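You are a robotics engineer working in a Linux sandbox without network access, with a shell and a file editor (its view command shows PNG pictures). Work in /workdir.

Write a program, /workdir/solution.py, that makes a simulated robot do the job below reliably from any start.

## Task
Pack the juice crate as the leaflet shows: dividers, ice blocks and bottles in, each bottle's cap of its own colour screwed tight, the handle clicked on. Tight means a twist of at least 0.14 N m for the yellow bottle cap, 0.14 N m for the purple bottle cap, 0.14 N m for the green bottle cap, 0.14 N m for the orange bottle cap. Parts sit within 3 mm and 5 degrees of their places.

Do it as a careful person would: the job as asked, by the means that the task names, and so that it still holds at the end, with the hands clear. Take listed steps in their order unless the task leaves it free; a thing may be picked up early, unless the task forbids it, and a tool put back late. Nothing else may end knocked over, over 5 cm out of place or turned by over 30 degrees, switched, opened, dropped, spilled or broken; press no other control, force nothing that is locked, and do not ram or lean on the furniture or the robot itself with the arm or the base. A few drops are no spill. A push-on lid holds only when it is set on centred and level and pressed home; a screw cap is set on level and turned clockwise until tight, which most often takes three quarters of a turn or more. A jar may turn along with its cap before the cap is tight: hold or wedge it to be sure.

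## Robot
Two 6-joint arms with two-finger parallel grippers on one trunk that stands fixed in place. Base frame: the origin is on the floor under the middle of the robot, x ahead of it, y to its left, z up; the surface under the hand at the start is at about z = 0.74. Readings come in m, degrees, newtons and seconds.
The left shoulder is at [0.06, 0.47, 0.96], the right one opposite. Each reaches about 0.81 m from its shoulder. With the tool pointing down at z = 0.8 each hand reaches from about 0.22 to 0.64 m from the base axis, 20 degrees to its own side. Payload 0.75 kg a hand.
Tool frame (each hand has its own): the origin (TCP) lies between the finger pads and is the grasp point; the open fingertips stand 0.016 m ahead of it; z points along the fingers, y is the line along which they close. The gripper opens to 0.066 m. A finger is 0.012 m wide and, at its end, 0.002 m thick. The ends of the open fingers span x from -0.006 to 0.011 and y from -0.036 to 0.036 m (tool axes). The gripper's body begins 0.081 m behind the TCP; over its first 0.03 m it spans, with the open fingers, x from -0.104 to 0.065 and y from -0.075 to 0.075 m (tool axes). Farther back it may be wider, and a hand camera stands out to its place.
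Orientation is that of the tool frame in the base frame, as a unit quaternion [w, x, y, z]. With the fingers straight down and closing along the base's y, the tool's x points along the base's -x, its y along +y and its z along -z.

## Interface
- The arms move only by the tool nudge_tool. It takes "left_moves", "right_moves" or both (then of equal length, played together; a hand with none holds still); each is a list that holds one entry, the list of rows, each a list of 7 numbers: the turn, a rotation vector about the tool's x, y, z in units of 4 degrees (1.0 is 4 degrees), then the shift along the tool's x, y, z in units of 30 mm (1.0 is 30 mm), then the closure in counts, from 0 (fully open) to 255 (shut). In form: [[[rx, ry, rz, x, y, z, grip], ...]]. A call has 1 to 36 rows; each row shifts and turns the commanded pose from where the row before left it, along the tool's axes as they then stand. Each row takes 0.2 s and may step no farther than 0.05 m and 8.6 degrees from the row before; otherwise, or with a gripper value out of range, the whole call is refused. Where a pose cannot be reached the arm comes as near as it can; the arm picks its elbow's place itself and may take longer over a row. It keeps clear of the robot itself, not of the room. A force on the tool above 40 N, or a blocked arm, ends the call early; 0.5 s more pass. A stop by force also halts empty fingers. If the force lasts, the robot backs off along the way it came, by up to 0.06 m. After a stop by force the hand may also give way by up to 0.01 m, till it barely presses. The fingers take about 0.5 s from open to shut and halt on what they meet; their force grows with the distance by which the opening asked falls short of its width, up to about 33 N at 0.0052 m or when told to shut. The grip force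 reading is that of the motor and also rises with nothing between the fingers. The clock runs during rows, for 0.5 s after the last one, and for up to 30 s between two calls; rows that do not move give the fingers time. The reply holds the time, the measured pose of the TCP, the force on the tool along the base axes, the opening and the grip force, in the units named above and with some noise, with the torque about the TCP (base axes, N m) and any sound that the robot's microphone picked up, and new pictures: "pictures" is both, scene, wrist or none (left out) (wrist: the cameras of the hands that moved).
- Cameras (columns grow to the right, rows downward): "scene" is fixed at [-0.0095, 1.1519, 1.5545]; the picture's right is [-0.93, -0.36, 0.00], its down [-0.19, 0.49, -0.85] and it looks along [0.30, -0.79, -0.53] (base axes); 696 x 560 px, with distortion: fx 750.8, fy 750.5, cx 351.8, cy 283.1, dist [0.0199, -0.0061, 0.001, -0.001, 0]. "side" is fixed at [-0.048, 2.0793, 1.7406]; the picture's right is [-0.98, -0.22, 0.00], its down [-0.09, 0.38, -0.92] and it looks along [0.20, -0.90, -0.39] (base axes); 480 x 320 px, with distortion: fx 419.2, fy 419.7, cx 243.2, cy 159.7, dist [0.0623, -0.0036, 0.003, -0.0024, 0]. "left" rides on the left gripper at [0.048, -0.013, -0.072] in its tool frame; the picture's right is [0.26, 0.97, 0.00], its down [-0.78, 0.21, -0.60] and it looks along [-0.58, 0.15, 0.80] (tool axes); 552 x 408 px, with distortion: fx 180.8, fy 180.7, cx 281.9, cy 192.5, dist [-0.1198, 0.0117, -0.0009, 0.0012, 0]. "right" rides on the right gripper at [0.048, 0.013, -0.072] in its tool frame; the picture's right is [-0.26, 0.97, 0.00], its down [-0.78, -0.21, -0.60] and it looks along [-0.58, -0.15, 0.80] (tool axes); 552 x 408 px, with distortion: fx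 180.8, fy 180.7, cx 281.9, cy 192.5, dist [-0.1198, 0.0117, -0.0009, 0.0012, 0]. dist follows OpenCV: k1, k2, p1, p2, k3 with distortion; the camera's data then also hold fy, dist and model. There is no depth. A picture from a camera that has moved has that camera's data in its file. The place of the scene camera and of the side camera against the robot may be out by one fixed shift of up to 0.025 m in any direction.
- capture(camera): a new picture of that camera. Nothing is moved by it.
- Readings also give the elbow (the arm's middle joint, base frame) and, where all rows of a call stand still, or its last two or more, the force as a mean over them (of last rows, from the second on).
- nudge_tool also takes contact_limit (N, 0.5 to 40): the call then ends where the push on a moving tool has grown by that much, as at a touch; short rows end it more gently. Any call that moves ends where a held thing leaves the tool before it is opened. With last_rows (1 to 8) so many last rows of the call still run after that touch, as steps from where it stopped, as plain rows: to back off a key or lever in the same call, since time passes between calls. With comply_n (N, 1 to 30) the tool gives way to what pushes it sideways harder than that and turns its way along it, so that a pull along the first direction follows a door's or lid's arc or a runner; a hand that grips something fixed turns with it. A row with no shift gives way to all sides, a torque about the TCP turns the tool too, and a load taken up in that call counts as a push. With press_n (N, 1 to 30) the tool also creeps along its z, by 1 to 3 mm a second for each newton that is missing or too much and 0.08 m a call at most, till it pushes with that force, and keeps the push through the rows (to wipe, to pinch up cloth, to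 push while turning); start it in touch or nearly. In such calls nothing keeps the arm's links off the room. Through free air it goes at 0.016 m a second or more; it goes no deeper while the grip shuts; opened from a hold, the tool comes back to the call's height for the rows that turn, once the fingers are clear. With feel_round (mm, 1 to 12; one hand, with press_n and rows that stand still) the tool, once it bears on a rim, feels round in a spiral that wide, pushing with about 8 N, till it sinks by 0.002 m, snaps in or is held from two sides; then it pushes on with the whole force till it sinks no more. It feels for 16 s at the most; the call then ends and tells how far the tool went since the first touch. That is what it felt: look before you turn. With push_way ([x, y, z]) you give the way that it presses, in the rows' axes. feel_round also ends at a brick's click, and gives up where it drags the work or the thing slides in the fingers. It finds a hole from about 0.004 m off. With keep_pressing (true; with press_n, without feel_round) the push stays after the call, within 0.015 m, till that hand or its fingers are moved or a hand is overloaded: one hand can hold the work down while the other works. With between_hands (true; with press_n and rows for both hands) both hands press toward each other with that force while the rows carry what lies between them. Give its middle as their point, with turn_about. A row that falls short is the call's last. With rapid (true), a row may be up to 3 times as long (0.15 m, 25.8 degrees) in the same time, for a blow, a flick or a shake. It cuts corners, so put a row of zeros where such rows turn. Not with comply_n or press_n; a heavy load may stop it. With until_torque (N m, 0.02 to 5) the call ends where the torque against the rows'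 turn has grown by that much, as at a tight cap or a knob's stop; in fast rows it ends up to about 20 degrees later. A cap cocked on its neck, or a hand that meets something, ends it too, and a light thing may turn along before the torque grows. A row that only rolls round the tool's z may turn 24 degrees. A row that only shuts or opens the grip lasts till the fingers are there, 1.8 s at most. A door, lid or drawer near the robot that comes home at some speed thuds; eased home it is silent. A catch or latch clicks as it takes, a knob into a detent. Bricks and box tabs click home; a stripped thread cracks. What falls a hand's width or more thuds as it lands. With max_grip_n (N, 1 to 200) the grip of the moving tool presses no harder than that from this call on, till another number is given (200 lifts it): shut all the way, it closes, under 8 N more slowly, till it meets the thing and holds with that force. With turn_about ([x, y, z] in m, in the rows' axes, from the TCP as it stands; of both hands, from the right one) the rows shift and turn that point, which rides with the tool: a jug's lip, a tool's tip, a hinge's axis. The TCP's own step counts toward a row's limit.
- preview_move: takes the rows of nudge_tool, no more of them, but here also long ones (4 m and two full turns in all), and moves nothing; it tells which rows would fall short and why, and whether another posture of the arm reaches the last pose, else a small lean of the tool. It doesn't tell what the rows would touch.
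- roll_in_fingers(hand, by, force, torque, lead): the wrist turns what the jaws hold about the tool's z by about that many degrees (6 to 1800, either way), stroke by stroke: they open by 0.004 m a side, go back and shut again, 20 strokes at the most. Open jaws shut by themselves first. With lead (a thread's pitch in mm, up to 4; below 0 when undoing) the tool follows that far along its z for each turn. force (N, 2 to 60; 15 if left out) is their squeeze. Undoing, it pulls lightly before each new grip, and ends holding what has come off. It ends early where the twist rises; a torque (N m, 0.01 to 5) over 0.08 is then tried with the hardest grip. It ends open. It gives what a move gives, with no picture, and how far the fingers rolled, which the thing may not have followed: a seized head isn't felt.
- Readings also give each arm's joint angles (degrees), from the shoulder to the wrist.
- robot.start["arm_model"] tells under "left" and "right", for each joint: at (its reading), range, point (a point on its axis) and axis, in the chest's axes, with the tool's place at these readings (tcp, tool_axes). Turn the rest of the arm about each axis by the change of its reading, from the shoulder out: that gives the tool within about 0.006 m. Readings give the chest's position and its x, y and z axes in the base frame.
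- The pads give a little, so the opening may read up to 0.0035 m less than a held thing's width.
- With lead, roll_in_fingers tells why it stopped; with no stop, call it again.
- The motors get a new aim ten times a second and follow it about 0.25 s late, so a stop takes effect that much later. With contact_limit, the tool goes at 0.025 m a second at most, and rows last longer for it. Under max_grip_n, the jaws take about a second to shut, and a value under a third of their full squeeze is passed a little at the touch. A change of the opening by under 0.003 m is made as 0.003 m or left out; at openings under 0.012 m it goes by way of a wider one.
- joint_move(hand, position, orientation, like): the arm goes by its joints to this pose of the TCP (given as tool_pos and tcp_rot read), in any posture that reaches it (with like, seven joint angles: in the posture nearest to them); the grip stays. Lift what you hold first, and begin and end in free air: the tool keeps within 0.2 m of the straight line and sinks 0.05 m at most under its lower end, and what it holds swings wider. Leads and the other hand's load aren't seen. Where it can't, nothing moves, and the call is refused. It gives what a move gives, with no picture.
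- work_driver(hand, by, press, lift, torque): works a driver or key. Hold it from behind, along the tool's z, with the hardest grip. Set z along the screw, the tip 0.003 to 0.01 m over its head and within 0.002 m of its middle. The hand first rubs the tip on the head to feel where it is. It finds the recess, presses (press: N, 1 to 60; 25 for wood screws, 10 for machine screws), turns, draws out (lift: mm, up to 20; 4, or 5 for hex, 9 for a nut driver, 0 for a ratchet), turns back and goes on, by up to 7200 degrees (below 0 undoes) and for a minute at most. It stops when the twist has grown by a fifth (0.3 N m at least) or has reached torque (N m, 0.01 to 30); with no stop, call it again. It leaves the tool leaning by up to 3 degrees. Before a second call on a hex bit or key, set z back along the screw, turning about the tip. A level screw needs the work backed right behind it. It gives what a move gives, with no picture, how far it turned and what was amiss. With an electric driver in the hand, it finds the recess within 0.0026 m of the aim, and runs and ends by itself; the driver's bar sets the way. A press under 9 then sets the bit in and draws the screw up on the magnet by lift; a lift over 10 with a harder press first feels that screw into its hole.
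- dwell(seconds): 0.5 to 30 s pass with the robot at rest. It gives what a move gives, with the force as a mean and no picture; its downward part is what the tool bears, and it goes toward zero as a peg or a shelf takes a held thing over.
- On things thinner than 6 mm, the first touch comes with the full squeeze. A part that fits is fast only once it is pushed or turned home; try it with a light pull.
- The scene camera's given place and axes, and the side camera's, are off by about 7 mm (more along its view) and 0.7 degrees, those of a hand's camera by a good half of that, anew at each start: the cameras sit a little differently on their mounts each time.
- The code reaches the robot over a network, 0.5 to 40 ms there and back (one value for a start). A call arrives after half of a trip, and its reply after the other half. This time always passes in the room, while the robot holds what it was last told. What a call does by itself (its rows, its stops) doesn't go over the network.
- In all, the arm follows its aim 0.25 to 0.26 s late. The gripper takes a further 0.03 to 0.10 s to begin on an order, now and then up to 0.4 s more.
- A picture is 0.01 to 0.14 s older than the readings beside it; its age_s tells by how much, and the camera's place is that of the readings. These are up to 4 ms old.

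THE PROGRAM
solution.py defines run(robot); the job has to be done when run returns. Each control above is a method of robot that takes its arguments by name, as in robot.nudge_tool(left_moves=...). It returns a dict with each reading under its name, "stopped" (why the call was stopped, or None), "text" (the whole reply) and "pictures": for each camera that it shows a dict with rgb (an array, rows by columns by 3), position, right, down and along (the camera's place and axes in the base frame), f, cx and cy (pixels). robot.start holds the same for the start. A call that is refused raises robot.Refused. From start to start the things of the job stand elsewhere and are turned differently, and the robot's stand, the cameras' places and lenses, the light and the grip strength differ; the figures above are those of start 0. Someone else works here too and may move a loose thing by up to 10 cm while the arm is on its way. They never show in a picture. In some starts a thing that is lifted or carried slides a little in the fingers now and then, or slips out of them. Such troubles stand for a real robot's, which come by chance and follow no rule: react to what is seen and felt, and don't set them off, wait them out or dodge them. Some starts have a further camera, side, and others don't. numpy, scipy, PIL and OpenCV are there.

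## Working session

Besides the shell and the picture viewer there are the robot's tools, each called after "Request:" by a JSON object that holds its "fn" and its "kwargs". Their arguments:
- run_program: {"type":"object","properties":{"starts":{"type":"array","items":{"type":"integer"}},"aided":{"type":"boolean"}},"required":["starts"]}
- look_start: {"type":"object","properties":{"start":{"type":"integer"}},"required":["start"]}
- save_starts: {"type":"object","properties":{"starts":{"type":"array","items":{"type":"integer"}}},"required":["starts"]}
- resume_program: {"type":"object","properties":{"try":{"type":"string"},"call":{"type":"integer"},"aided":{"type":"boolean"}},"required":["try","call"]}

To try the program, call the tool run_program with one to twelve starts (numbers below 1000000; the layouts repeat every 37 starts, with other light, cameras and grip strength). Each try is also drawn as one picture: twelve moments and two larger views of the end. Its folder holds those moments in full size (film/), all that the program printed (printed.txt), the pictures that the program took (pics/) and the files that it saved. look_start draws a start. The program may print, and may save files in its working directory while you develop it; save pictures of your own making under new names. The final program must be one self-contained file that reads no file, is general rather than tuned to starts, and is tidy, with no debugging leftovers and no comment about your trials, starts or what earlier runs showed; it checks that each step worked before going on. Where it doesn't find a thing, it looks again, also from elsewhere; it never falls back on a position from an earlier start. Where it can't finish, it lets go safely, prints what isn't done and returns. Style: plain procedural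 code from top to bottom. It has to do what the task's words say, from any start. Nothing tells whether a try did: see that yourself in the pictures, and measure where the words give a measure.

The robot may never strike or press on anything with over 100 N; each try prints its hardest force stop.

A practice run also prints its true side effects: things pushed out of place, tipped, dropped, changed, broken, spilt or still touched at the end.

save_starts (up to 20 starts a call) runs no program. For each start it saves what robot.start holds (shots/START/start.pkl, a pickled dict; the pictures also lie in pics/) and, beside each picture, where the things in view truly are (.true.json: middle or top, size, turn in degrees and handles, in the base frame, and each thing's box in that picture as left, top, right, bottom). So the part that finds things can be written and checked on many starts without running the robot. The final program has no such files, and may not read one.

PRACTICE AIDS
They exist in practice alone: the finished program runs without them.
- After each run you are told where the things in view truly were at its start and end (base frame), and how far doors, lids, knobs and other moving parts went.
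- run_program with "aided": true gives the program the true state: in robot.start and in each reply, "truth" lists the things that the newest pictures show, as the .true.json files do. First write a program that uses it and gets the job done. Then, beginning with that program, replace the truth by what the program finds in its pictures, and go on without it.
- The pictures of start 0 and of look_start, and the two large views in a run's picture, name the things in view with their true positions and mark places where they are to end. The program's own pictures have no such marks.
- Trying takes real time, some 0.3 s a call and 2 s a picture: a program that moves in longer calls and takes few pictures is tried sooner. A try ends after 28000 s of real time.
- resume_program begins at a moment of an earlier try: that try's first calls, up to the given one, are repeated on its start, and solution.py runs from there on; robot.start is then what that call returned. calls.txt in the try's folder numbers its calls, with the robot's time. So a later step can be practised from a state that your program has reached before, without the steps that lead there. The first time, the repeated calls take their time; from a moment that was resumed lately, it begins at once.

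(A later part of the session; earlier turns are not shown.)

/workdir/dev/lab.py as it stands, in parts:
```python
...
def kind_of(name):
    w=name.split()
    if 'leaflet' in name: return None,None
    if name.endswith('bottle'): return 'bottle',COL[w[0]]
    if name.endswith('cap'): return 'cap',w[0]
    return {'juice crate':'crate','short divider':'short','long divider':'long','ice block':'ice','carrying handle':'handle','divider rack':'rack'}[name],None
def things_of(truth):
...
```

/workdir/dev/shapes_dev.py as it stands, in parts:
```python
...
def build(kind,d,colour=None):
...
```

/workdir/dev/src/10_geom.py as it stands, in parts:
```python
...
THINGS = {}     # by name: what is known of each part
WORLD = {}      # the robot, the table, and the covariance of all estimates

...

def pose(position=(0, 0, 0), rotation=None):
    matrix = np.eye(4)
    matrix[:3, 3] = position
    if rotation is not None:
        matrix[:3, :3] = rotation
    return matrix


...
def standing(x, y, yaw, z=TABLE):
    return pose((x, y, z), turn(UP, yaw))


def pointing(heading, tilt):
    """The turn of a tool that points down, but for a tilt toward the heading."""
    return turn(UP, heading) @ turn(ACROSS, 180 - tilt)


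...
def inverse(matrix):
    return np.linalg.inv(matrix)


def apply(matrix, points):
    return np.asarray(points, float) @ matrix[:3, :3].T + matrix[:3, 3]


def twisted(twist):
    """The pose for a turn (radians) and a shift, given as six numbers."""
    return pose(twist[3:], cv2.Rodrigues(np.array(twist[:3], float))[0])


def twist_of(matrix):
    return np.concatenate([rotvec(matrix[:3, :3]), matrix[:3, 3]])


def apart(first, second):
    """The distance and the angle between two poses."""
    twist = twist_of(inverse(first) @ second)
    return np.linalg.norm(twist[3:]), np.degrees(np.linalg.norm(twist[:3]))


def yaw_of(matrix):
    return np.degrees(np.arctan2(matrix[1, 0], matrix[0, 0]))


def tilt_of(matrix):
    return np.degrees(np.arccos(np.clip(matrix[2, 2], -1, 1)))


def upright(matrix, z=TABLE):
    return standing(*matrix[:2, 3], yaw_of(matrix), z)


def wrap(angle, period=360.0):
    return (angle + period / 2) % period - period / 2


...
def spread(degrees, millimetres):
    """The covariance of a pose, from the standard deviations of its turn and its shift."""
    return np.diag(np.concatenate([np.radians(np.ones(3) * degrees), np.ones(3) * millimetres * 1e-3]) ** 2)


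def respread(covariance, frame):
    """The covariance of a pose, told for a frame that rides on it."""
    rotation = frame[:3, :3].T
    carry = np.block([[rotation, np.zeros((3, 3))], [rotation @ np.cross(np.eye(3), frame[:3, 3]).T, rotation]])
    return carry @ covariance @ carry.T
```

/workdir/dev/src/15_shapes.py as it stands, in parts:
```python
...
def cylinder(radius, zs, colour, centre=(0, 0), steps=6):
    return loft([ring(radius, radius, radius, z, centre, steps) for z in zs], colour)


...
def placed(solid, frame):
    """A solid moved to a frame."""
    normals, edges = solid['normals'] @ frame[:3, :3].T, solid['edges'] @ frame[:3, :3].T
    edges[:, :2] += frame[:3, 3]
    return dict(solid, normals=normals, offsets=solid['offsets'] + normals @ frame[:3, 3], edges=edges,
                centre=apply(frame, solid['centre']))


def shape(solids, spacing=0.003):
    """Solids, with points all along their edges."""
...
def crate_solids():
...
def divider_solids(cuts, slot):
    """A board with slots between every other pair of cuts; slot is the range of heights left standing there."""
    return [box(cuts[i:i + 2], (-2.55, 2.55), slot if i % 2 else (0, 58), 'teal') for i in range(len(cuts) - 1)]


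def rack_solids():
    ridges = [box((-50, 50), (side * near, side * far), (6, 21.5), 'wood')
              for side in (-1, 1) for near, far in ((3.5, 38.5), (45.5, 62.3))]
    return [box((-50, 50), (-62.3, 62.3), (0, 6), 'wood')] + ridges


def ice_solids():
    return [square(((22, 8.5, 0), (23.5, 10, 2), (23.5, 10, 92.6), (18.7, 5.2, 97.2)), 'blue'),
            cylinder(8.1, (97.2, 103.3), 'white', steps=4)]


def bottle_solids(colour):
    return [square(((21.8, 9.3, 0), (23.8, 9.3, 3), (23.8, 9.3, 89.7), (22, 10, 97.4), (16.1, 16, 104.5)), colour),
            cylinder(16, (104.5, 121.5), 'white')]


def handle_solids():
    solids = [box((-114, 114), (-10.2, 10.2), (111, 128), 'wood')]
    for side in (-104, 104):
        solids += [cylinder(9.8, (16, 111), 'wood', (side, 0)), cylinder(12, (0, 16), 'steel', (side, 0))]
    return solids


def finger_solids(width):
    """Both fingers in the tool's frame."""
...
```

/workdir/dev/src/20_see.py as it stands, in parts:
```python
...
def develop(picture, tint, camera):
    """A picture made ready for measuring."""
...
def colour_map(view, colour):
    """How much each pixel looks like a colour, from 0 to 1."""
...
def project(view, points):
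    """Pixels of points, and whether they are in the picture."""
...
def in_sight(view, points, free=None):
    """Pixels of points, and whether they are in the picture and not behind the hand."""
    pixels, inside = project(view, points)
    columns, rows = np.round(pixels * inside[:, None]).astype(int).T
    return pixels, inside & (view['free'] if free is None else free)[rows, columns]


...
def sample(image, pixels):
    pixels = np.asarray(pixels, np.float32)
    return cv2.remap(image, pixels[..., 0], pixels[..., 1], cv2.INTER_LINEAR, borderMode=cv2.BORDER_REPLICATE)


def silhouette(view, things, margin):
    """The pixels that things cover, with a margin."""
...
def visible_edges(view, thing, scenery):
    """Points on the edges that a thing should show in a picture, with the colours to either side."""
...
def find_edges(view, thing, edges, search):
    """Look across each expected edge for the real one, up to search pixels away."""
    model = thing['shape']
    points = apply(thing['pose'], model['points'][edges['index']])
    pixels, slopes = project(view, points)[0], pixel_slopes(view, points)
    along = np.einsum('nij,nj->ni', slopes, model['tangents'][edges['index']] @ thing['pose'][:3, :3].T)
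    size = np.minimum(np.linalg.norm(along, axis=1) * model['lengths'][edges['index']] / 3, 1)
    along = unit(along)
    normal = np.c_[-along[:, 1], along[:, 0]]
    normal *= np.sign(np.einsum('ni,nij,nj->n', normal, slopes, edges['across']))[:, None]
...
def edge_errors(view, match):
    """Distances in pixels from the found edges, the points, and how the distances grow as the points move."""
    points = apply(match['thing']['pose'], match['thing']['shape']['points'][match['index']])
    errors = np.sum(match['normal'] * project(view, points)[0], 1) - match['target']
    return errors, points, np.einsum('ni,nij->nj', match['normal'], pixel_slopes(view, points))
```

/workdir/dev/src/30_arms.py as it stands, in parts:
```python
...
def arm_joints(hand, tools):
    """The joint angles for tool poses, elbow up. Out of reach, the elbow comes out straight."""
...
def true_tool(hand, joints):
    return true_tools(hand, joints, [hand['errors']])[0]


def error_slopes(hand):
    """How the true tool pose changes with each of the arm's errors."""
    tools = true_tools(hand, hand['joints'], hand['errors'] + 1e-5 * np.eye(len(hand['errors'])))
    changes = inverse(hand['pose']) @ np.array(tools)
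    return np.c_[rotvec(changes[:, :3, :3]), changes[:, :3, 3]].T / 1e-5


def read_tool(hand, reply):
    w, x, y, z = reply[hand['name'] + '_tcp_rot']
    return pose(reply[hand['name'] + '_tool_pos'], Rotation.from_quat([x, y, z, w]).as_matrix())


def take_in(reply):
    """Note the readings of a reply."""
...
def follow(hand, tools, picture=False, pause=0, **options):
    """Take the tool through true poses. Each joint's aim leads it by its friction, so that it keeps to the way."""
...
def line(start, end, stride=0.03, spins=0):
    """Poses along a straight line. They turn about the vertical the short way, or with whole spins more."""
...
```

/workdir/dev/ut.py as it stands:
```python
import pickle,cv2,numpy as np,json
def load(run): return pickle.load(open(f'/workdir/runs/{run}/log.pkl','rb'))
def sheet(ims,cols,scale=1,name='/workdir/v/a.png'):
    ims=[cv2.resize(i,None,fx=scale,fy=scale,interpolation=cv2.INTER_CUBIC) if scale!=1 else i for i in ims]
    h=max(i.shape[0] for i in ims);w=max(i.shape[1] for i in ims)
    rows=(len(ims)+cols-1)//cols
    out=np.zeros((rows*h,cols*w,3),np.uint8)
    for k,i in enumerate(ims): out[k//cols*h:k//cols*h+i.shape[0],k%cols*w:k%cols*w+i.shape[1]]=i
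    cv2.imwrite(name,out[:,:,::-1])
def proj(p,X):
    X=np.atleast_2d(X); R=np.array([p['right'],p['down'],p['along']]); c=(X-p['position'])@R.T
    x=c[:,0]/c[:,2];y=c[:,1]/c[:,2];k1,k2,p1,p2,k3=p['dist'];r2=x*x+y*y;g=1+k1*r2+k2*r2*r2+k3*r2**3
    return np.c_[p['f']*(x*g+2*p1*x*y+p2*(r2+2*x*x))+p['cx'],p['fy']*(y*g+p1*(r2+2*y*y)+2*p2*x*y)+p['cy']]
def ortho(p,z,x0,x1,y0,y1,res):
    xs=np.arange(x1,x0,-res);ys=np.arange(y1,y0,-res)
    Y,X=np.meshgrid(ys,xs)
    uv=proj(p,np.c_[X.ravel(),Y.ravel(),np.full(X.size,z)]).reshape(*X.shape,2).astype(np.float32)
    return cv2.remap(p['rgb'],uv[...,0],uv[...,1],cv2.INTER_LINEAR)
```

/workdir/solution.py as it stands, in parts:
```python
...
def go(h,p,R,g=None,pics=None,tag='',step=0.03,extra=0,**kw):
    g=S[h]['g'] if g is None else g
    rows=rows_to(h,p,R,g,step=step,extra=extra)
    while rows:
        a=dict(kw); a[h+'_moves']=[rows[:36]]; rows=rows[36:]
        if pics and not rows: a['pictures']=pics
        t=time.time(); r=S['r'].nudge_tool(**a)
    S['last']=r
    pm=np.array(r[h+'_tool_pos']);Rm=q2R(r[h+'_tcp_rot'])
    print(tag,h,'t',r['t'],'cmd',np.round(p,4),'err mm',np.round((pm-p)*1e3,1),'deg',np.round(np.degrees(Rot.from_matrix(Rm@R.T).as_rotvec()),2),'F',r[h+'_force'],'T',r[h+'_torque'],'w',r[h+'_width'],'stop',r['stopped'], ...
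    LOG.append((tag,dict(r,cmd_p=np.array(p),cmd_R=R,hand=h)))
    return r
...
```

```bash
cd /workdir/dev; cat > src/25_things.py <<'E'

# ---------------------------------------------------------------- the parts and what is known of them

# For each kind: the turn after which it looks the same, its mass, and the upright blocks that the hands keep
# clear of (x, y, half length, half width, corner radius and top, in millimetres).
KINDS = dict(
    crate=dict(period=180, mass=0.45, blocks=[(0, -59.6, 93, 5, 0, 66), (0, 59.6, 93, 5, 0, 66),
                                              (-88, 0, 5, 64, 0, 66), (88, 0, 5, 64, 0, 66),
                                              (-104, 0, 11, 14, 0, 80), (104, 0, 11, 14, 0, 80)]),
    rack=dict(period=360, mass=0.15, blocks=[(0, 0, 50, 62, 0, 22)]),
    short=dict(period=180, mass=0.02, blocks=[(0, 0, 58, 2.5, 0, 58)]),
    long=dict(period=180, mass=0.03, blocks=[(0, 0, 86.5, 2.5, 0, 58)]),
    ice=dict(period=90, mass=0.18, blocks=[(0, 0, 23.5, 23.5, 10, 97), (0, 0, 8, 8, 8, 104)]),
    bottle=dict(period=90, mass=0.22, blocks=[(0, 0, 24, 24, 9, 98), (0, 0, 16, 16, 16, 122)]),
    cap=dict(period=10, mass=0.005, blocks=[(0, 0, 20, 20, 20, 16)]),
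    handle=dict(period=180, mass=0.08, blocks=[(0, 0, 116, 11, 0, 128)]))
JUICES = ('green', 'yellow', 'purple', 'orange')

NEW_PLACE = spread((0, 0, 8), (25, 25, 0))
LOOSE = spread((0, 0, 2), (3, 3, 0))
RESTING = spread((0, 0, 0.15), (0.15, 0.15, 0))
IN_RACK = spread((1.5, 0.2, 0.4), (1.5, 0.4, 0.2))


def add_part(name, kind, solids):
    start = len(WORLD['covariance'])
    WORLD['covariance'] = block_diag(WORLD['covariance'], np.zeros((6, 6)))
    THINGS[name] = dict(KINDS[kind], name=name, kind=kind, shape=shape(solids), columns=slice(start, start + 6),
                        slopes=np.eye(6), parent=None, local=None, pose=None, wander=RESTING, lost=False,
                        packed=False, support=0, expected=0)
    return THINGS[name]


def add_parts():
    add_part('crate', 'crate', crate_solids())
    rack = add_part('rack', 'rack', rack_solids())
    for name, kind, offset, solids in (
            ('first short divider', 'short', -0.042, divider_solids((-58, -3.1, 3.1, 58), (0, 29))),
            ('second short divider', 'short', 0, divider_solids((-58, -3.1, 3.1, 58), (0, 29))),
            ('long divider', 'long', 0.042, divider_solids((-86.6, -31.6, -25.4, 25.4, 31.6, 86.6), (29, 58)))):
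        divider = add_part(name, kind, solids)
        divider.update(parent=rack, local=pose((0, offset, 0.006)), wander=IN_RACK / 25)
        loosen(divider, IN_RACK)
    for colour in JUICES:
        add_part(colour + ' bottle', 'bottle', bottle_solids(colour))
    for name in ('first ice block', 'second ice block'):
        add_part(name, 'ice', ice_solids())
    add_part('handle', 'handle', handle_solids())
    for colour in JUICES:
        add_part(colour + ' cap', 'cap', [cylinder(19.6, (0, 15.7), colour, steps=8)])


def known():
    return [thing for thing in THINGS.values() if thing['pose'] is not None]


def lineage(node):
    """A thing or a hand, and all that it rides on."""
    return [node] + lineage(node['parent']) if node else []


def rides_on(thing, carrier):
    return any(node is carrier for node in lineage(thing))


def located(node):
    if 'joints' in node:
        return node['pose']
    base = located(node['parent']) if node['parent'] else np.eye(4)
    return None if base is None or node['local'] is None else base @ node['local']


def refresh():
    for hand in HANDS.values():
        hand['pose'] = true_tool(hand, hand['joints'])
    for thing in THINGS.values():
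        thing['pose'] = located(thing)


def loosen(thing, covariance):
    WORLD['covariance'][thing['columns'], thing['columns']] += covariance


def put(thing, where, parent, covariance, wander=RESTING):
    """Give a thing a new pose, on the table or riding on a parent."""
    thing.update(parent=parent, local=inverse(parent['pose']) @ where if parent else where, wander=wander, lost=False)
    WORLD['covariance'][thing['columns']] = 0
    WORLD['covariance'][:, thing['columns']] = 0
    loosen(thing, covariance)
    refresh()


# ---------------------------------------------------------------- measuring

def fit(view, things, scenery, nodes, prior):
    """Shift the nodes (hands and things), within their joint covariance, till the edges of the things match the
    picture. Gives the new covariance, and notes for each thing how much of its outline was found."""
    ends = np.cumsum([node['slopes'].shape[1] for node in nodes])
    columns = {id(node): slice(end - node['slopes'].shape[1], end) for node, end in zip(nodes, ends)}

    def rows_for(thing, points, slopes):
        rows = np.zeros((len(points), len(prior)))
        for sign, first in ((1, thing), (-1, view['hand'])):
            for node in lineage(first):
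                if id(node) in columns:
                    rotation, origin = node['pose'][:3, :3], node['pose'][:3, 3]
                    levers = np.c_[np.cross(points - origin, slopes) @ rotation, slopes @ rotation]
                    rows[:, columns[id(node)]] += sign * levers @ node['slopes']
        return rows

    shown = []
    for thing in things:
        thing.update(support=0, expected=0)
        edges = visible_edges(view, thing, scenery)
        if edges:
            points = apply(thing['pose'], thing['shape']['points'][edges['index']])
            rows = rows_for(thing, points, edges['across'] * view['f']
                            / np.linalg.norm(points - view['camera'][:3, 3], axis=1, keepdims=True))
            doubt = np.sqrt(np.mean(np.sum(rows @ prior * rows, 1)) + 1e-9)
            shown.append(dict(thing=thing, edges=edges, search=np.clip(3 * doubt, 3, 25)))
    moved, posterior, matches, rounds = np.zeros(len(prior)), prior, [], 2
    while shown and rounds:
        matches = [find_edges(view, item['thing'], item['edges'], item['search']) for item in shown]
        for scale in (0.6, 0.35, 0.25):
            system, pull = np.zeros_like(prior), np.zeros(len(prior))
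            for match in matches:
                errors, points, slopes = edge_errors(view, match)
                rows = rows_for(match['thing'], points, slopes)
                weights = match['weight'] / (1 + (errors / scale / match['search']) ** 2) ** 2 * 3 / match['search']
                system += rows.T @ (rows * weights[:, None])
                pull -= rows.T @ (errors * weights)
            posterior = np.linalg.solve(np.eye(len(prior)) + prior @ system, prior)
            step = posterior @ (system @ moved + pull) - moved
            moved += step
            for node in nodes:
                if 'joints' in node:
                    node['errors'] += step[columns[id(node)]]
                    node['pose'] = true_tool(node, node['joints'])
                elif node['local'] is not None:
                    node['local'] = node['local'] @ twisted(step[columns[id(node)]])
            for thing in things:
                thing['pose'] = located(thing)
            if view['hand']:
                view['camera'] = view['hand']['pose'] @ view['hand']['mount']
        rounds -= all(item['search'] == 3 for item in shown)
        for item in shown:
            if item['search'] > 3:
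                item['edges'] = visible_edges(view, item['thing'], scenery) or item['edges']
            item['search'] = max(3, item['search'] * 0.6)
    for match in matches:
        close = (match['weight'] > 0) & (np.abs(edge_errors(view, match)[0]) < 1.2)
        expected = match['counts'].sum()
        match['thing'].update(expected=expected, support=match['counts'][close].sum() / max(expected, 1e-6))
    view['matches'] = matches
    return (posterior + posterior.T) / 2


def stand_in(model, where):
    return dict(shape=model, local=where, pose=where, parent=None, slopes=np.eye(6))


def find_mount(hand, reply):
    """Where a camera really sits on its hand, from the outline of the fingers."""
    picture = reply['pictures'][hand['name']]
    axes = Rotation.from_matrix(np.c_[picture['right'], picture['down'], picture['along']]).as_matrix()
    told = inverse(read_tool(hand, reply)) @ pose(picture['position'], axes)
    view = develop(picture, hand['tint'], told)
    fingers = stand_in(shape(finger_solids(hand['width']), 0.0012), np.eye(4))
    edges = visible_edges(view, fingers, [fingers])
    points, across = fingers['shape']['points'][edges['index']], edges['across'] * 0.0012
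    shifts = np.stack(np.meshgrid(*[np.arange(-10, 10.1, 2) * 1e-3] * 3), -1).reshape(-1, 1, 3)
    light = np.log(cv2.GaussianBlur(view['hsv'][2], (0, 0), 1.5) + 20)
    sides = []
    for side in (-across, across):
        pixels, inside = project(view, (points + side + shifts).reshape(-1, 3))
        sides.append(np.where(inside.reshape(len(shifts), -1), sample(light, pixels.reshape(len(shifts), -1, 2)), np.nan))
    best = np.nan_to_num(np.clip(sides[1] - sides[0], -0.5, 0.5)).mean(1).argmax()
    fingers = stand_in(fingers['shape'], pose(shifts[best, 0]))
    for _ in range(2):
        fit(view, [fingers], [fingers], [fingers], respread(spread(0.8, 1.5), inverse(told)))
    return inverse(fingers['pose']) @ told, fingers['support']


def view_of(hand, reply):
    view = develop(reply['pictures'][hand['name']], hand['tint'], hand['pose'] @ hand['mount'])
    view['free'] = ~silhouette(view, [stand_in(shape(finger_solids(hand['width'])), hand['pose'])], 3)
    view['free'][312:] = False
    view.update(hand=hand, joints=hand['joints'])
    return view


def measure(view):
    """Bring the hand and all known things into line with a picture."""
    view['hand']['slopes'] = error_slopes(view['hand'])
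    for thing in known():
        loosen(thing, thing['wander'])
    things = [thing for thing in known() if not thing['lost']]
    WORLD['covariance'] = fit(view, things, things, [*HANDS.values(), *THINGS.values()], WORLD['covariance'])
    refresh()


def seen(thing):
    """Whether the last picture showed a thing where it is thought to be."""
    return thing['expected'] > 6 and thing['support'] > 0.5


def missed(thing):
    """Whether the last picture should have shown a thing, and did not."""
    return thing['expected'] > 12 and thing['support'] < 0.3


# ---------------------------------------------------------------- finding things

CELL = 0.005
GRID = np.stack(np.meshgrid(np.arange(0.12, 0.82, CELL), np.arange(-0.8, 0.75, CELL), indexing='ij'), -1)


def assembly(thing):
    """The shape of a thing with all that rides on it."""
    solids = []
    for part in THINGS.values():
        if rides_on(part, thing):
            frame = np.eye(4)
            for node in lineage(part)[:-len(lineage(thing))]:
                frame = node['local'] @ frame
            solids += [placed(solid, frame) for solid in part['shape']['solids']]
    return shape(solids)


def colour_plan(views, frees, colour, height):
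    """A plan of the table at a height: above zero where the pictures show the colour, below where they do not."""
    points = np.c_[GRID.reshape(-1, 2), np.full(GRID.size // 2, TABLE + height)]
    total, count = np.zeros((2, *GRID.shape[:2]), np.float32)
    for view, free in zip(views, frees):
        pixels, shown = in_sight(view, points, free)
        shown = (shown & (np.linalg.norm(points - view['camera'][:3, 3], axis=1) < 0.6)).reshape(total.shape)
        total += (sample(colour_map(view, colour), pixels.reshape(GRID.shape)) - 0.3) * shown
        count += shown
    return cv2.GaussianBlur(total / np.maximum(count, 1), (0, 0), 0.6)


def likely_places(model, period, views, others, near):
    """The few poses on the table at which the colours of a model agree best with the pictures."""
    frees = [view['free'] & ~silhouette(view, others, 2) for view in views]
    fine = np.arange(-0.1375, 0.138, CELL / 2)
    section = np.stack(np.meshgrid(fine, fine, indexing='ij'), -1)
    yaws = np.arange(0, period, 10)
    scores, total = np.zeros((len(yaws), *GRID.shape[:2]), np.float32), 0
    for height in np.array([0.12, 0.42, 0.68, 0.92]) * model['points'][:, 2].max():
        for colour in sorted({solid['colour'] for solid in model['solids']} & set(COLOURS)):
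            inside = np.zeros(section.shape[:2], np.uint8)
            for solid in model['solids']:
                if solid['colour'] == colour:
                    sides = section @ solid['normals'][:, :2].T + height * solid['normals'][:, 2]
                    inside[np.all(sides < solid['offsets'], -1)] = 1
            if not inside.any():
                continue
            hull = cv2.fillConvexPoly(0 * inside, cv2.convexHull(cv2.findNonZero(inside)), 1)
            around = cv2.dilate(hull, np.ones((15, 15))) - cv2.dilate(hull, np.ones((5, 5)))
            stencil = (inside / inside.sum() - 0.5 * around / around.sum()).astype(np.float32)
            plan = colour_plan(views, frees, colour, height)
            for i, yaw in enumerate(yaws):
                middle = (len(fine) - 1) / 2
                turned = cv2.warpAffine(stencil, cv2.getRotationMatrix2D((middle, middle), float(yaw), 1), stencil.shape)
                scores[i] += cv2.filter2D(plan, -1, 4 * cv2.blur(turned, (2, 2))[1::2, 1::2])
            total += 1
    best, places = scores.max(0) / total, []
    if near is not None:
        best[np.linalg.norm(GRID - near[:2, 3], axis=-1) > 0.2] = 0
    while best.max() > 0.17 and len(places) < 4:
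        cell = np.unravel_index(best.argmax(), best.shape)
        places.append(standing(*GRID[cell], yaws[scores[(slice(None), *cell)].argmax()]))
        best[np.linalg.norm(GRID - GRID[cell], axis=-1) < 0.03] = 0
    return places


def detect(thing, views, needed=1, near=None):
    """The pose of a thing on the table that so many of the pictures bear out, or None."""
    model = assembly(thing)
    others = [other for other in known() if not rides_on(other, thing) and not other['lost']]
    best, best_worth = None, 0
    for place in likely_places(model, thing['period'], views, others, near):
        trials = []
        for view in sorted(views, key=lambda view: np.linalg.norm(view['camera'][:3, 3] - place[:3, 3])):
            pixels, shown = in_sight(view, apply(place, model['points']))
            if shown.mean() > 0.6 and len(trials) < 2 * needed:
                trial = stand_in(model, place)
                fit(dict(view, hand=None), [trial], others + [trial], [trial], spread((2, 2, 6), (8, 8, 6)))
                if trial['expected'] > 6:
                    trials.append(trial)
        good = [trial for trial in trials if trial['support'] > 0.55 and tilt_of(trial['pose']) < 12
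                and abs(trial['pose'][2, 3] - TABLE) < 0.03]
        if len(good) >= needed and 2 * len(good) >= len(trials):
            worth = np.mean([trial['support'] for trial in trials]) + 0.05 * len(good)
            if worth > best_worth:
                best, best_worth = upright(good[0]['pose']), worth
    return best

E
cat > src/40_survey.py <<'E'

# ---------------------------------------------------------------- the survey

# Places of the left hand (x, y, z, heading, tilt) that show its half of the table; the right hand mirrors them.
LOOKOUTS = ((0.36, 0.14, 1.02, -25, 20), (0.46, 0.2, 1.0, -10, 30), (0.4, 0.25, 1.02, -95, 5),
            (0.48, 0.42, 1.0, 0, 25), (0.42, 0.42, 1.01, 80, 15), (0.3, 0.47, 1.02, 0, 0))


def lookout(hand, x, y, z, heading, tilt):
    return pose((x, hand['side'] * y, z), pointing(hand['side'] * heading, tilt))


def set_up(robot):
    start = robot.start
    HANDS.clear()
    THINGS.clear()
    WORLD.update(robot=robot, covariance=block_diag(ARM_SPREAD, ARM_SPREAD))
    for i, (name, side) in enumerate((('left', 1), ('right', -1))):
        size = len(ARM_SPREAD)
        hand = HANDS[name] = dict(
            name=name, side=side, shoulder=np.add(start['chest position'], start['arm_model'][name]['point'][1]),
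            errors=np.zeros(size), slopes=np.zeros((6, size)), columns=slice(i * size, (i + 1) * size),
            lead=np.zeros(6), load=0, opening=OPENING, parent=None, held=None)
        hand['joints'] = arm_joints(hand, read_tool(hand, start))
    add_parts()
    take_in(start)


def survey():
    """Look over the table with both hands, calibrate them, and find all the parts."""
    views = []
    for hand in HANDS.values():
        replies = [follow(hand, line(hand['pose'], lookout(hand, *place)), True, 1) for place in LOOKOUTS]
E
cat > src/99_dev.py <<'E'

# ---- development harness
import pickle, time, traceback, os
np.set_printoptions(precision=2, suppress=True, linewidth=220)
class Logged:
    def __init__(s, robot):
        s.robot = robot; s.Refused = robot.Refused; s.start = robot.start; s.log = [('start', {}, s.strip(robot.start), None)]; s.last = robot.start; s.t0 = time.time()
    def strip(s, r):
        r = dict(r)
        if r.get('pictures'): r['pictures'] = {k: dict(p, rgb=cv2.imencode('.png', p['rgb'])[1]) for k, p in r['pictures'].items() if k in ('left', 'right')}
        return r
    def __getattr__(s, name):
        def call(**kw):
            state = snapshot()
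            r = getattr(s.robot, name)(**kw); s.last = r
            s.log.append((name, kw, s.strip(r), state)); return r
        return call
def snapshot():
    return dict(hands={n: {k: np.copy(h[k]) for k in ('pose', 'errors', 'mount', 'tint', 'lead', 'joints', 'load') if k in h} for n, h in HANDS.items()},
                things={n: dict(pose=t['pose'], parent=t['parent'] and t['parent']['name'], support=t['support'], expected=t['expected'], lost=t['lost']) for n, t in THINGS.items()})
_notes = []
def note(*a):
    R = WORLD['robot']; _notes.append('%d %.0fs ' % (len(R.log) - 1, R.last['t']) + ' '.join(('%.4g' % x if isinstance(x, (float, np.floating)) else str(x)) for x in a))
    open('notes.txt', 'a').write(_notes[-1] + '\n')
_run = run
def run(robot):
    R = Logged(robot)
    try: _run(R)
    except Exception: print(traceback.format_exc()[-1500:])
    R.log.append(('end', {}, {}, snapshot()))
    print('calls', len(R.log), 'wall %.0f' % (time.time() - R.t0))
    if not getattr(robot, 'replay', False): pickle.dump(R.log, open('log.pkl', 'wb'))
E
cat > build.sh <<'E'
#!/bin/bash
# usage: build.sh [test file]  -> /workdir/solution.py (development build)
cd /workdir/dev; cat src/[1-8]*.py $1 src/99_dev.py > /workdir/solution.py; python -m py_compile /workdir/solution.py
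E
chmod +x build.sh
cat > x1.py <<'E'
def run(robot):
    set_up(robot)
    for hand in HANDS.values():
        for place in LOOKOUTS:
            goal=lookout(hand,*place)
            follow(hand, line(hand['pose'], goal), True, 1); note('look',hand['name'],twist_of(inverse(goal)@hand['pose'])*[57,57,57,1e3,1e3,1e3])
    if robot.start['left_tool_pos'][0]*1e4%4<1.5:
        hand=HANDS['left']; rng=np.random.default_rng(0)
        for base in (pose((0.36,0.03,0.93),pointing(-90,15)),pose((0.33,0.3,0.92),pointing(0,0))):
            follow(hand,line(hand['pose'],base))
            for k in range(8):
                goal=base@twisted(rng.normal(size=6)*[.005,.005,.005,.0015,.0015,.0015])
                out=[]
                for j in range(3):
                    out.append(wrap(arm_joints(hand,goal)-hand['joints']));follow(hand,[goal],pause=1); out.append(apart(goal,hand['pose'])[0]*1e3)
                note(*out)
E
./build.sh x1.py
```

```text
(no output)
```

Request:
{"fn": "run_program", "kwargs": {"starts": [1,3,6,8,13,16], "aided": true}}

```text
start 1: the program ran to its end; ended at 33 s after 12 calls; force stops 0; side effects: none; picture: runs/005_start1/film.png
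truly, at the start (base frame, m): juice crate middle [0.471, -0.054, 0.78], turned 80.0 degrees; short divider middle [0.49, 0.342, 0.775], turned -118.0 degrees; short divider middle [0.527, 0.322, 0.775], turned -118.0 degrees; long divider middle [0.565, 0.303, 0.775], turned -118.0 degrees; ice block middle [0.662, 0.275, 0.792], turned -68.0 degrees; ice block middle [0.582, 0.181, 0.792], turned 78.0 degrees; lemon juice bottle middle [0.414, -0.345, 0.8], turned 166.0 degrees; beetroot juice bottle middle [0.592, -0.388, 0.8], turned 6.0 degrees; apple juice bottle middle [0.663, -0.292, 0.8], turned -60.0 degrees; carrot juice bottle middle [0.492, -0.288, 0.8], turned -170.0 degrees; yellow bottle cap middle [0.622, -0.137, 0.748], turned -162.0 degrees; purple bottle cap middle [0.336, -0.007, 0.748], turned 178.0 degrees; green bottle cap middle [0.347, 0.181, 0.748], turned -169.0 degrees; orange bottle cap middle [0.292, -0.158, 0.748], turned 30.0 degrees; carrying handle middle [0.566, 0.457, 0.804], turned 12.0 degrees; divider rack middle [0.527, 0.322, 0.751], turned -118.0 degrees
truly, at the end (base frame, m): juice crate middle [0.471, -0.054, 0.78], turned 80.0 degrees; short divider middle [0.49, 0.342, 0.775], turned -118.0 degrees; short divider middle [0.527, 0.322, 0.775], turned -118.0 degrees; long divider middle [0.565, 0.303, 0.775], turned -118.0 degrees; ice block middle [0.662, 0.275, 0.792], turned -68.0 degrees; ice block middle [0.582, 0.181, 0.792], turned 78.0 degrees; lemon juice bottle middle [0.414, -0.345, 0.8], turned 166.0 degrees; beetroot juice bottle middle [0.592, -0.388, 0.8], turned 6.0 degrees; apple juice bottle middle [0.663, -0.292, 0.8], turned -60.0 degrees; carrot juice bottle middle [0.492, -0.288, 0.8], turned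 -170.0 degrees; yellow bottle cap middle [0.622, -0.137, 0.748], turned -162.0 degrees; purple bottle cap middle [0.336, -0.007, 0.748], turned 178.0 degrees; green bottle cap middle [0.347, 0.181, 0.748], turned -169.0 degrees; orange bottle cap middle [0.292, -0.158, 0.748], turned 30.0 degrees; carrying handle middle [0.566, 0.457, 0.804], turned 12.0 degrees; divider rack middle [0.527, 0.322, 0.751], turned -118.0 degrees
calls 14 wall 32

start 3: the program ran to its end; ended at 33 s after 12 calls; force stops 0; side effects: none; picture: runs/005_start3/film.png
truly, at the start (base frame, m): juice crate middle [0.533, 0.014, 0.78], turned -87.0 degrees; short divider middle [0.492, 0.303, 0.775], turned -92.0 degrees; short divider middle [0.534, 0.301, 0.775], turned -92.0 degrees; long divider middle [0.576, 0.3, 0.775], turned -92.0 degrees; ice block middle [0.302, 0.105, 0.792], turned 174.0 degrees; ice block middle [0.424, 0.199, 0.792], turned 71.0 degrees; lemon juice bottle middle [0.496, -0.353, 0.8], turned -81.0 degrees; beetroot juice bottle middle [0.536, -0.173, 0.8], turned 0.0 degrees; apple juice bottle middle [0.341, -0.03, 0.8], turned -108.0 degrees; carrot juice bottle middle [0.473, -0.467, 0.8], turned -118.0 degrees; yellow bottle cap middle [0.511, 0.176, 0.748], turned -13.0 degrees; purple bottle cap middle [0.405, 0.042, 0.748], turned 84.0 degrees; green bottle cap middle [0.377, 0.111, 0.748], turned -142.0 degrees; orange bottle cap middle [0.353, -0.374, 0.748], turned 154.0 degrees; carrying handle middle [0.437, 0.475, 0.804], turned 15.0 degrees
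truly, at the end (base frame, m): juice crate middle [0.533, 0.014, 0.78], turned -87.0 degrees; short divider middle [0.492, 0.303, 0.775], turned -92.0 degrees; short divider middle [0.534, 0.301, 0.775], turned -92.0 degrees; long divider middle [0.576, 0.3, 0.775], turned -92.0 degrees; ice block middle [0.302, 0.105, 0.792], turned 174.0 degrees; ice block middle [0.424, 0.199, 0.792], turned 71.0 degrees; lemon juice bottle middle [0.496, -0.353, 0.8], turned -81.0 degrees; beetroot juice bottle middle [0.536, -0.173, 0.8], turned 0.0 degrees; apple juice bottle middle [0.341, -0.03, 0.8], turned -108.0 degrees; carrot juice bottle middle [0.473, -0.467, 0.8], turned -118.0 degrees; yellow bottle cap middle [0.511, 0.176, 0.748], turned -13.0 degrees; purple bottle cap middle [0.405, 0.042, 0.748], turned 84.0 degrees; green bottle cap middle [0.377, 0.111, 0.748], turned -142.0 degrees; orange bottle cap middle [0.353, -0.374, 0.748], turned 154.0 degrees; carrying handle middle [0.437, 0.475, 0.804], turned 15.0 degrees; divider rack middle [0.534, 0.301, 0.751], turned -92.0 degrees
calls 14 wall 32

start 6: the program ran to its end; ended at 84 s after 62 calls; force stops 0; side effects: none; picture: runs/005_start6/film.png
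truly, at the start (base frame, m): juice crate middle [0.441, 0.035, 0.78], turned 87.0 degrees; short divider middle [0.6, 0.275, 0.775], turned -113.0 degrees; short divider middle [0.638, 0.258, 0.775], turned -113.0 degrees; long divider middle [0.677, 0.241, 0.775], turned -113.0 degrees; ice block middle [0.304, 0.27, 0.792], turned 118.0 degrees; ice block middle [0.303, 0.048, 0.792], turned -60.0 degrees; lemon juice bottle middle [0.438, -0.288, 0.8], turned -73.0 degrees; beetroot juice bottle middle [0.559, -0.146, 0.8], turned -24.0 degrees; apple juice bottle middle [0.52, -0.486, 0.8], turned -176.0 degrees; carrot juice bottle middle [0.406, -0.182, 0.8], turned 101.0 degrees; yellow bottle cap middle [0.44, 0.201, 0.748], turned 63.0 degrees; purple bottle cap middle [0.306, -0.334, 0.748], turned -149.0 degrees; green bottle cap middle [0.303, -0.179, 0.748], turned -72.0 degrees; orange bottle cap middle [0.59, -0.292, 0.748], turned 13.0 degrees; carrying handle middle [0.528, 0.46, 0.804], turned 25.0 degrees; divider rack middle [0.638, 0.258, 0.751], turned -113.0 degrees
truly, at the end (base frame, m): juice crate middle [0.441, 0.035, 0.78], turned 87.0 degrees; short divider middle [0.6, 0.275, 0.775], turned -113.0 degrees; short divider middle [0.638, 0.258, 0.775], turned -113.0 degrees; long divider middle [0.677, 0.241, 0.775], turned -113.0 degrees; ice block middle [0.304, 0.27, 0.792], turned 118.0 degrees; ice block middle [0.303, 0.048, 0.792], turned -60.0 degrees; lemon juice bottle middle [0.438, -0.288, 0.8], turned -73.0 degrees; beetroot juice bottle middle [0.559, -0.146, 0.8], turned -24.0 degrees; apple juice bottle middle [0.52, -0.486, 0.8], turned -176.0 degrees; carrot juice bottle middle [0.406, -0.182, 0.8], turned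 101.0 degrees; yellow bottle cap middle [0.44, 0.201, 0.748], turned 63.0 degrees; purple bottle cap middle [0.306, -0.334, 0.748], turned -149.0 degrees; green bottle cap middle [0.303, -0.179, 0.748], turned -72.0 degrees; orange bottle cap middle [0.59, -0.292, 0.748], turned 13.0 degrees; carrying handle middle [0.528, 0.46, 0.804], turned 25.0 degrees; divider rack middle [0.638, 0.258, 0.751], turned -113.0 degrees
calls 64 wall 61

start 8: the program ran to its end; ended at 84 s after 62 calls; force stops 0; side effects: none; picture: runs/005_start8/film.png
truly, at the start (base frame, m): juice crate middle [0.59, -0.031, 0.78], turned 39.0 degrees; short divider middle [0.574, 0.327, 0.775], turned -108.0 degrees; short divider middle [0.614, 0.314, 0.775], turned -108.0 degrees; long divider middle [0.654, 0.302, 0.775], turned -108.0 degrees; ice block middle [0.434, 0.202, 0.792], turned 11.0 degrees; ice block middle [0.447, 0.33, 0.792], turned 124.0 degrees; lemon juice bottle middle [0.478, -0.293, 0.8], turned 107.0 degrees; beetroot juice bottle middle [0.521, -0.394, 0.8], turned 155.0 degrees; apple juice bottle middle [0.371, -0.12, 0.8], turned 114.0 degrees; carrot juice bottle middle [0.703, -0.337, 0.8], turned 97.0 degrees; yellow bottle cap middle [0.621, -0.194, 0.748], turned -78.0 degrees; purple bottle cap middle [0.363, 0.058, 0.748], turned 56.0 degrees; green bottle cap middle [0.516, 0.145, 0.748], turned 164.0 degrees; orange bottle cap middle [0.371, -0.044, 0.748], turned 154.0 degrees; carrying handle middle [0.621, 0.473, 0.804], turned -27.0 degrees
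truly, at the end (base frame, m): juice crate middle [0.59, -0.031, 0.78], turned 39.0 degrees; short divider middle [0.574, 0.327, 0.775], turned -108.0 degrees; short divider middle [0.614, 0.314, 0.775], turned -108.0 degrees; long divider middle [0.654, 0.302, 0.775], turned -108.0 degrees; ice block middle [0.434, 0.202, 0.792], turned 11.0 degrees; ice block middle [0.447, 0.33, 0.792], turned 124.0 degrees; lemon juice bottle middle [0.478, -0.293, 0.8], turned 107.0 degrees; beetroot juice bottle middle [0.521, -0.394, 0.8], turned 155.0 degrees; apple juice bottle middle [0.371, -0.12, 0.8], turned 114.0 degrees; carrot juice bottle middle [0.703, -0.337, 0.8], turned 97.0 degrees; yellow bottle cap middle [0.621, -0.194, 0.748], turned -78.0 degrees; purple bottle cap middle [0.363, 0.058, 0.748], turned 56.0 degrees; green bottle cap middle [0.516, 0.145, 0.748], turned 164.0 degrees; orange bottle cap middle [0.371, -0.044, 0.748], turned 154.0 degrees; carrying handle middle [0.621, 0.473, 0.804], turned -27.0 degrees; divider rack middle [0.614, 0.314, 0.751], turned -108.0 degrees
calls 64 wall 51

start 13: the program ran to its end; ended at 34 s after 12 calls; force stops 0; side effects: none; picture: runs/005_start13/film.png
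truly, at the start (base frame, m): juice crate middle [0.551, -0.198, 0.78], turned -1.0 degrees; short divider middle [0.553, 0.18, 0.775], turned -102.0 degrees; short divider middle [0.594, 0.171, 0.775], turned -102.0 degrees; long divider middle [0.635, 0.162, 0.775], turned -102.0 degrees; ice block middle [0.426, -0.038, 0.792], turned -31.0 degrees; ice block middle [0.375, 0.082, 0.792], turned 32.0 degrees; lemon juice bottle middle [0.431, -0.398, 0.8], turned -129.0 degrees; beetroot juice bottle middle [0.36, -0.286, 0.8], turned 119.0 degrees; apple juice bottle middle [0.7, -0.344, 0.8], turned -147.0 degrees; carrot juice bottle middle [0.531, -0.443, 0.8], turned 7.0 degrees; yellow bottle cap middle [0.556, 0.033, 0.748], turned 11.0 degrees; purple bottle cap middle [0.383, -0.128, 0.748], turned 17.0 degrees; green bottle cap middle [0.326, -0.004, 0.748], turned 66.0 degrees; orange bottle cap middle [0.359, -0.387, 0.748], turned -89.0 degrees; carrying handle middle [0.507, 0.357, 0.804], turned 32.0 degrees; divider rack middle [0.594, 0.171, 0.751], turned -102.0 degrees
truly, at the end (base frame, m): juice crate middle [0.551, -0.198, 0.78], turned -1.0 degrees; short divider middle [0.553, 0.18, 0.775], turned -102.0 degrees; short divider middle [0.594, 0.171, 0.775], turned -102.0 degrees; long divider middle [0.635, 0.162, 0.775], turned -102.0 degrees; ice block middle [0.426, -0.038, 0.792], turned -31.0 degrees; ice block middle [0.375, 0.082, 0.792], turned 32.0 degrees; lemon juice bottle middle [0.431, -0.398, 0.8], turned -129.0 degrees; beetroot juice bottle middle [0.36, -0.286, 0.8], turned 119.0 degrees; apple juice bottle middle [0.7, -0.344, 0.8], turned -147.0 degrees; carrot juice bottle middle [0.531, -0.443, 0.8], turned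 7.0 degrees; yellow bottle cap middle [0.556, 0.033, 0.748], turned 11.0 degrees; purple bottle cap middle [0.383, -0.128, 0.748], turned 17.0 degrees; green bottle cap middle [0.326, -0.004, 0.748], turned 66.0 degrees; orange bottle cap middle [0.359, -0.387, 0.748], turned -89.0 degrees; carrying handle middle [0.507, 0.357, 0.804], turned 32.0 degrees
calls 14 wall 33

start 16: the program ran to its end; ended at 33 s after 12 calls; force stops 0; side effects: none; picture: runs/005_start16/film.png
truly, at the start (base frame, m): juice crate middle [0.564, -0.091, 0.78], turned -89.0 degrees; short divider middle [0.456, 0.183, 0.775], turned -57.0 degrees; short divider middle [0.491, 0.206, 0.775], turned -57.0 degrees; long divider middle [0.526, 0.229, 0.775], turned -57.0 degrees; ice block middle [0.428, -0.065, 0.792], turned 48.0 degrees; ice block middle [0.344, 0.045, 0.792], turned -15.0 degrees; lemon juice bottle middle [0.469, -0.478, 0.8], turned 96.0 degrees; beetroot juice bottle middle [0.681, -0.062, 0.8], turned 123.0 degrees; apple juice bottle middle [0.673, -0.297, 0.8], turned -63.0 degrees; carrot juice bottle middle [0.484, -0.336, 0.8], turned -41.0 degrees; yellow bottle cap middle [0.379, -0.442, 0.748], turned 72.0 degrees; purple bottle cap middle [0.597, -0.289, 0.748], turned 152.0 degrees; green bottle cap middle [0.46, 0.079, 0.748], turned 175.0 degrees; orange bottle cap middle [0.362, -0.167, 0.748], turned -111.0 degrees; carrying handle middle [0.484, 0.371, 0.804], turned 19.0 degrees; divider rack middle [0.491, 0.206, 0.751], turned -57.0 degrees
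truly, at the end (base frame, m): juice crate middle [0.564, -0.091, 0.78], turned -89.0 degrees; short divider middle [0.456, 0.183, 0.775], turned -57.0 degrees; short divider middle [0.491, 0.206, 0.775], turned -57.0 degrees; long divider middle [0.526, 0.229, 0.775], turned -57.0 degrees; ice block middle [0.428, -0.065, 0.792], turned 48.0 degrees; ice block middle [0.344, 0.045, 0.792], turned -15.0 degrees; lemon juice bottle middle [0.469, -0.478, 0.8], turned 96.0 degrees; beetroot juice bottle middle [0.681, -0.062, 0.8], turned 123.0 degrees; apple juice bottle middle [0.673, -0.297, 0.8], turned -63.0 degrees; carrot juice bottle middle [0.484, -0.336, 0.8], turned -41.0 degrees; yellow bottle cap middle [0.379, -0.442, 0.748], turned 72.0 degrees; purple bottle cap middle [0.597, -0.289, 0.748], turned 152.0 degrees; green bottle cap middle [0.46, 0.079, 0.748], turned 175.0 degrees; orange bottle cap middle [0.362, -0.167, 0.748], turned -111.0 degrees; carrying handle middle [0.484, 0.371, 0.804], turned 19.0 degrees; divider rack middle [0.491, 0.206, 0.751], turned -57.0 degrees
calls 14 wall 23
```

```bash
cd /workdir/dev; cat ../runs/005_start6/notes.txt | cut -c1-170 | sed -n '1,3p;13,28p'; cat > lib.py <<'E'
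import glob,pickle,json,time,sys
for f in sorted(glob.glob('/workdir/dev/src/[1-8]*.py')): exec(compile(open(f).read(),f,'exec'))
from ut import sheet
np.set_printoptions(precision=2,suppress=True,linewidth=200)
def load(run):
    L=pickle.load(open(glob.glob(f'/workdir/runs/{run}*/log.pkl')[0] if '/' not in run and not os.path.exists(f'/workdir/runs/{run}/log.pkl') else f'/workdir/runs/{run}/log.pkl','rb'))
    for _,_,r,_ in L:
        for p in (r.get('pictures') or {}).values(): p['rgb']=cv2.imdecode(p['rgb'],1)
    return L
import os
class Replay:
    replay=True;Refused=RuntimeError
    def __init__(s,L): s.L=L;s.start=L[0][2];s.i=0;s.log=[0];s.last=s.start
    def __getattr__(s,name):
        def call(**kw):
            s.i+=1
            if s.i>=len(s.L)-1: raise StopIteration
            s.log.append(0);s.last=s.L[s.i][2];return s.last
        return call
def note(*a): print(WORLD['robot'].i,*[('%.4g'%x if isinstance(x,(float,np.floating)) else x) for x in a])
COL={'lemon':'yellow','beetroot':'purple','apple':'green','carrot':'orange'}
def truth_errors(truth):
    out={}
    for t in known():
        k=t['kind'];c=[x for x in truth if 'leaflet' not in x['name'] and (dict(crate='crate',rack='rack',short='short',long='long',ice='ice',handle='handle').get(k,'#') in x['name'] or (k=='cap' and x['name']==t['name'].replace('cap','bottle cap')) or (k=='bottle' and x['name'].endswith('bottle') and COL[x['name'].split()[0]] in t['name']))]
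        if not c: continue
        x=min(c,key=lambda x:np.linalg.norm(t['pose'][:2,3]-x['centre'][:2]))
        out[t['name']]=np.r_[(t['pose'][:2,3]-x['centre'][:2])*1e3,wrap(yaw_of(t['pose'])-x['yaw'],t['period']) if k!='cap' else 0]
    return out
def draw(v,scale=2,crop=None):
    im=cv2.resize(np.clip(v['rgb'],0,255).astype(np.uint8),None,fx=scale,fy=scale,interpolation=cv2.INTER_CUBIC)
    for m in v.get('matches',[]):
        e,pts,_=edge_errors(v,m); px=project(v,pts)[0]
        for p,ee,w,c in zip(px,e,m['weight'],m['counts']):
            col=(255,0,0) if w==0 else ((0,255,255) if c==0 else (0,255,0)) if abs(ee)<0.8 else (255,0,255)
            cv2.circle(im,tuple(int(x) for x in np.round(((p+0.5)*scale-0.5)*4)),3,col,-1,cv2.LINE_AA,2)
    if crop: im=im[int(crop[1]*scale):int(crop[3]*scale),int(crop[0]*scale):int(crop[2]*scale)]
    return im
E
python -c "
from lib import *
for k in (1,3,6,8,13,16):
    L=load(f'005_start{k}')
    for n,kw,r,s in L[:13]:
        for t in r.get('truth') or []:
            if 'leaflet' in t['name']: print(k,t['centre'],t['size'],t['yaw'],t['foot_top_z']);break
        else: continue
        break
L=load('005_start13')
sheet([list(r['pictures'].values())[0]['rgb'][:320] for n,kw,r,s in L[1:13]],4,0.8)
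"
```

```text
1 2s look left [-0.01  0.2   0.08  0.6   0.65 -0.54]
2 3s look left [-0.2   0.13 -0.09  0.47  1.2   1.81]
3 7s look left [ 0.06  0.53  0.27 -0.42  1.86  2.55]
16 40s [ 0.11 -0.39  0.09 -0.15 -0.21  0.02] 2.621 [-0.06 -0.5   0.47  0.19 -0.02 -0.1 ] 2.722 [-0.05 -0.5   0.55  0.18  0.01 -0.08] 1.327
19 42s [-0.05  0.78 -1.31 -0.26  1.16 -0.1 ] 3.112 [-0.07  0.53 -0.36  0.08  0.06  0.08] 0.6596 [-0.02  0.02 -0.08  0.14 -0.07 -0.05] 1.626
22 45s [ 0.   -1.03  1.84  0.18 -1.67 -0.22] 1.681 [-0.05 -0.08 -0.21  0.13  0.38  0.23] 0.4723 [-0.06  0.04 -0.02  0.05  0.01 -0.36] 0.9675
25 48s [ 0.32  0.23  0.08 -0.45  0.57  0.6 ] 2.545 [ 0.01  0.18  0.19 -0.07 -0.32  0.23] 0.6494 [-0.02 -0.    0.13  0.09 -0.19  0.12] 1.125
28 50s [-0.08  0.43 -0.98 -0.28  0.76 -0.52] 1.19 [ 0.13 -0.16  0.24 -0.16  0.01  0.33] 2.207 [ 0.08 -0.25  0.05 -0.09 -0.07  0.09] 1.8
31 53s [ 0.13 -0.61  0.88  0.49 -0.7   0.13] 1.288 [ 0.01 -0.27  0.42  0.13 -0.18 -0.09] 1.957 [-0.21  0.19 -0.38  0.04  0.47 -0.12] 0.9634
34 56s [-0.21 -0.21  0.76 -0.09 -0.41  0.43] 0.4937 [ 0.05 -0.03  0.07 -0.01 -0.05 -0.31] 0.9927 [ 0.04  0.24 -0.36  0.11  0.27 -0.07] 0.8721
37 59s [ 0.24  1.66 -2.81 -0.18  2.01  0.16] 3.401 [ 0.03  0.4  -0.03 -0.29 -0.14 -0.2 ] 1.127 [-0.01 -0.2   0.46 -0.08 -0.3   0.44] 2.143
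41 65s [ 0.7   0.95 -0.39 -0.6  -0.03  1.43] 1.16 [-0.3   0.27 -0.12  0.37  0.08 -0.6 ] 0.5419 [-0.19 -0.05  0.04  0.21  0.03 -0.19] 0.5951
44 68s [-1.22 -0.31 -0.05  1.15  0.73 -1.52] 1.569 [-0.01  0.01  0.22  0.06 -0.07 -0.14] 0.2786 [ 0.19  0.19 -0.21 -0.29  0.25  0.34] 1.148
47 70s [ 0.58  0.07  0.26 -0.11 -0.39  0.9 ] 1.2 [ 0.21 -0.18  0.24 -0.04 -0.21  0.15] 1.664 [-0.27 -0.17 -0.03  0.07  0.12 -0.49] 2.861
50 73s [ 0.53  0.68 -0.65 -0.9  -0.48  1.02] 1.098 [ 0.14 -0.2   0.25 -0.42 -0.1   0.29] 1.165 [-0.17 -0.19  0.15  0.27  0.09 -0.46] 0.8846
53 76s [-0.68 -0.13  0.2   0.76 -0.41 -0.86] 0.7916 [ 0.11  0.22 -0.15 -0.16  0.05  0.48] 1.003 [-0.15  0.29 -0.26 -0.    0.3   0.02] 0.8495
56 78s [ 0.03 -0.1  -0.71 -0.2   1.51 -0.28] 0.6786 [ 0.11 -0.05 -0.02 -0.01  0.06 -0.06] 1.643 [-0.18 -0.05  0.29  0.09 -0.19  0.06] 0.6653
59 81s [-0.7  -0.12  1.02  0.51 -0.94 -0.66] 1.195 [ 0.07 -0.04  0.16  0.16 -0.09  0.27] 0.507 [ 0.03  0.14 -0.09 -0.02  0.02 -0.14] 0.6475
62 84s [ 0.8   0.43 -0.66 -0.63  0.41  0.98] 1.188 [ 0.01 -0.08 -0.06 -0.18 -0.09 -0.03] 1.174 [-0.03 -0.1   0.29 -0.14 -0.27  0.26] 1.036Traceback (most recent call last):
  File "<string>", line 4, in <module>
    L=load(f'005_start{k}')
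  File "/workdir/dev/lib.py", line 6, in load
    L=pickle.load(open(glob.glob(f'/workdir/runs/{run}*/log.pkl')[0] if '/' not in run and not os.path.exists(f'/workdir/runs/{run}/log.pkl') else f'/workdir/runs/{run}/log.pkl','rb'))
                       ~~~~~~~~~~~~~~~~~~~~~~~~~~~~~~~~~~~~~~~~~~^^^
IndexError: list index out of range
```

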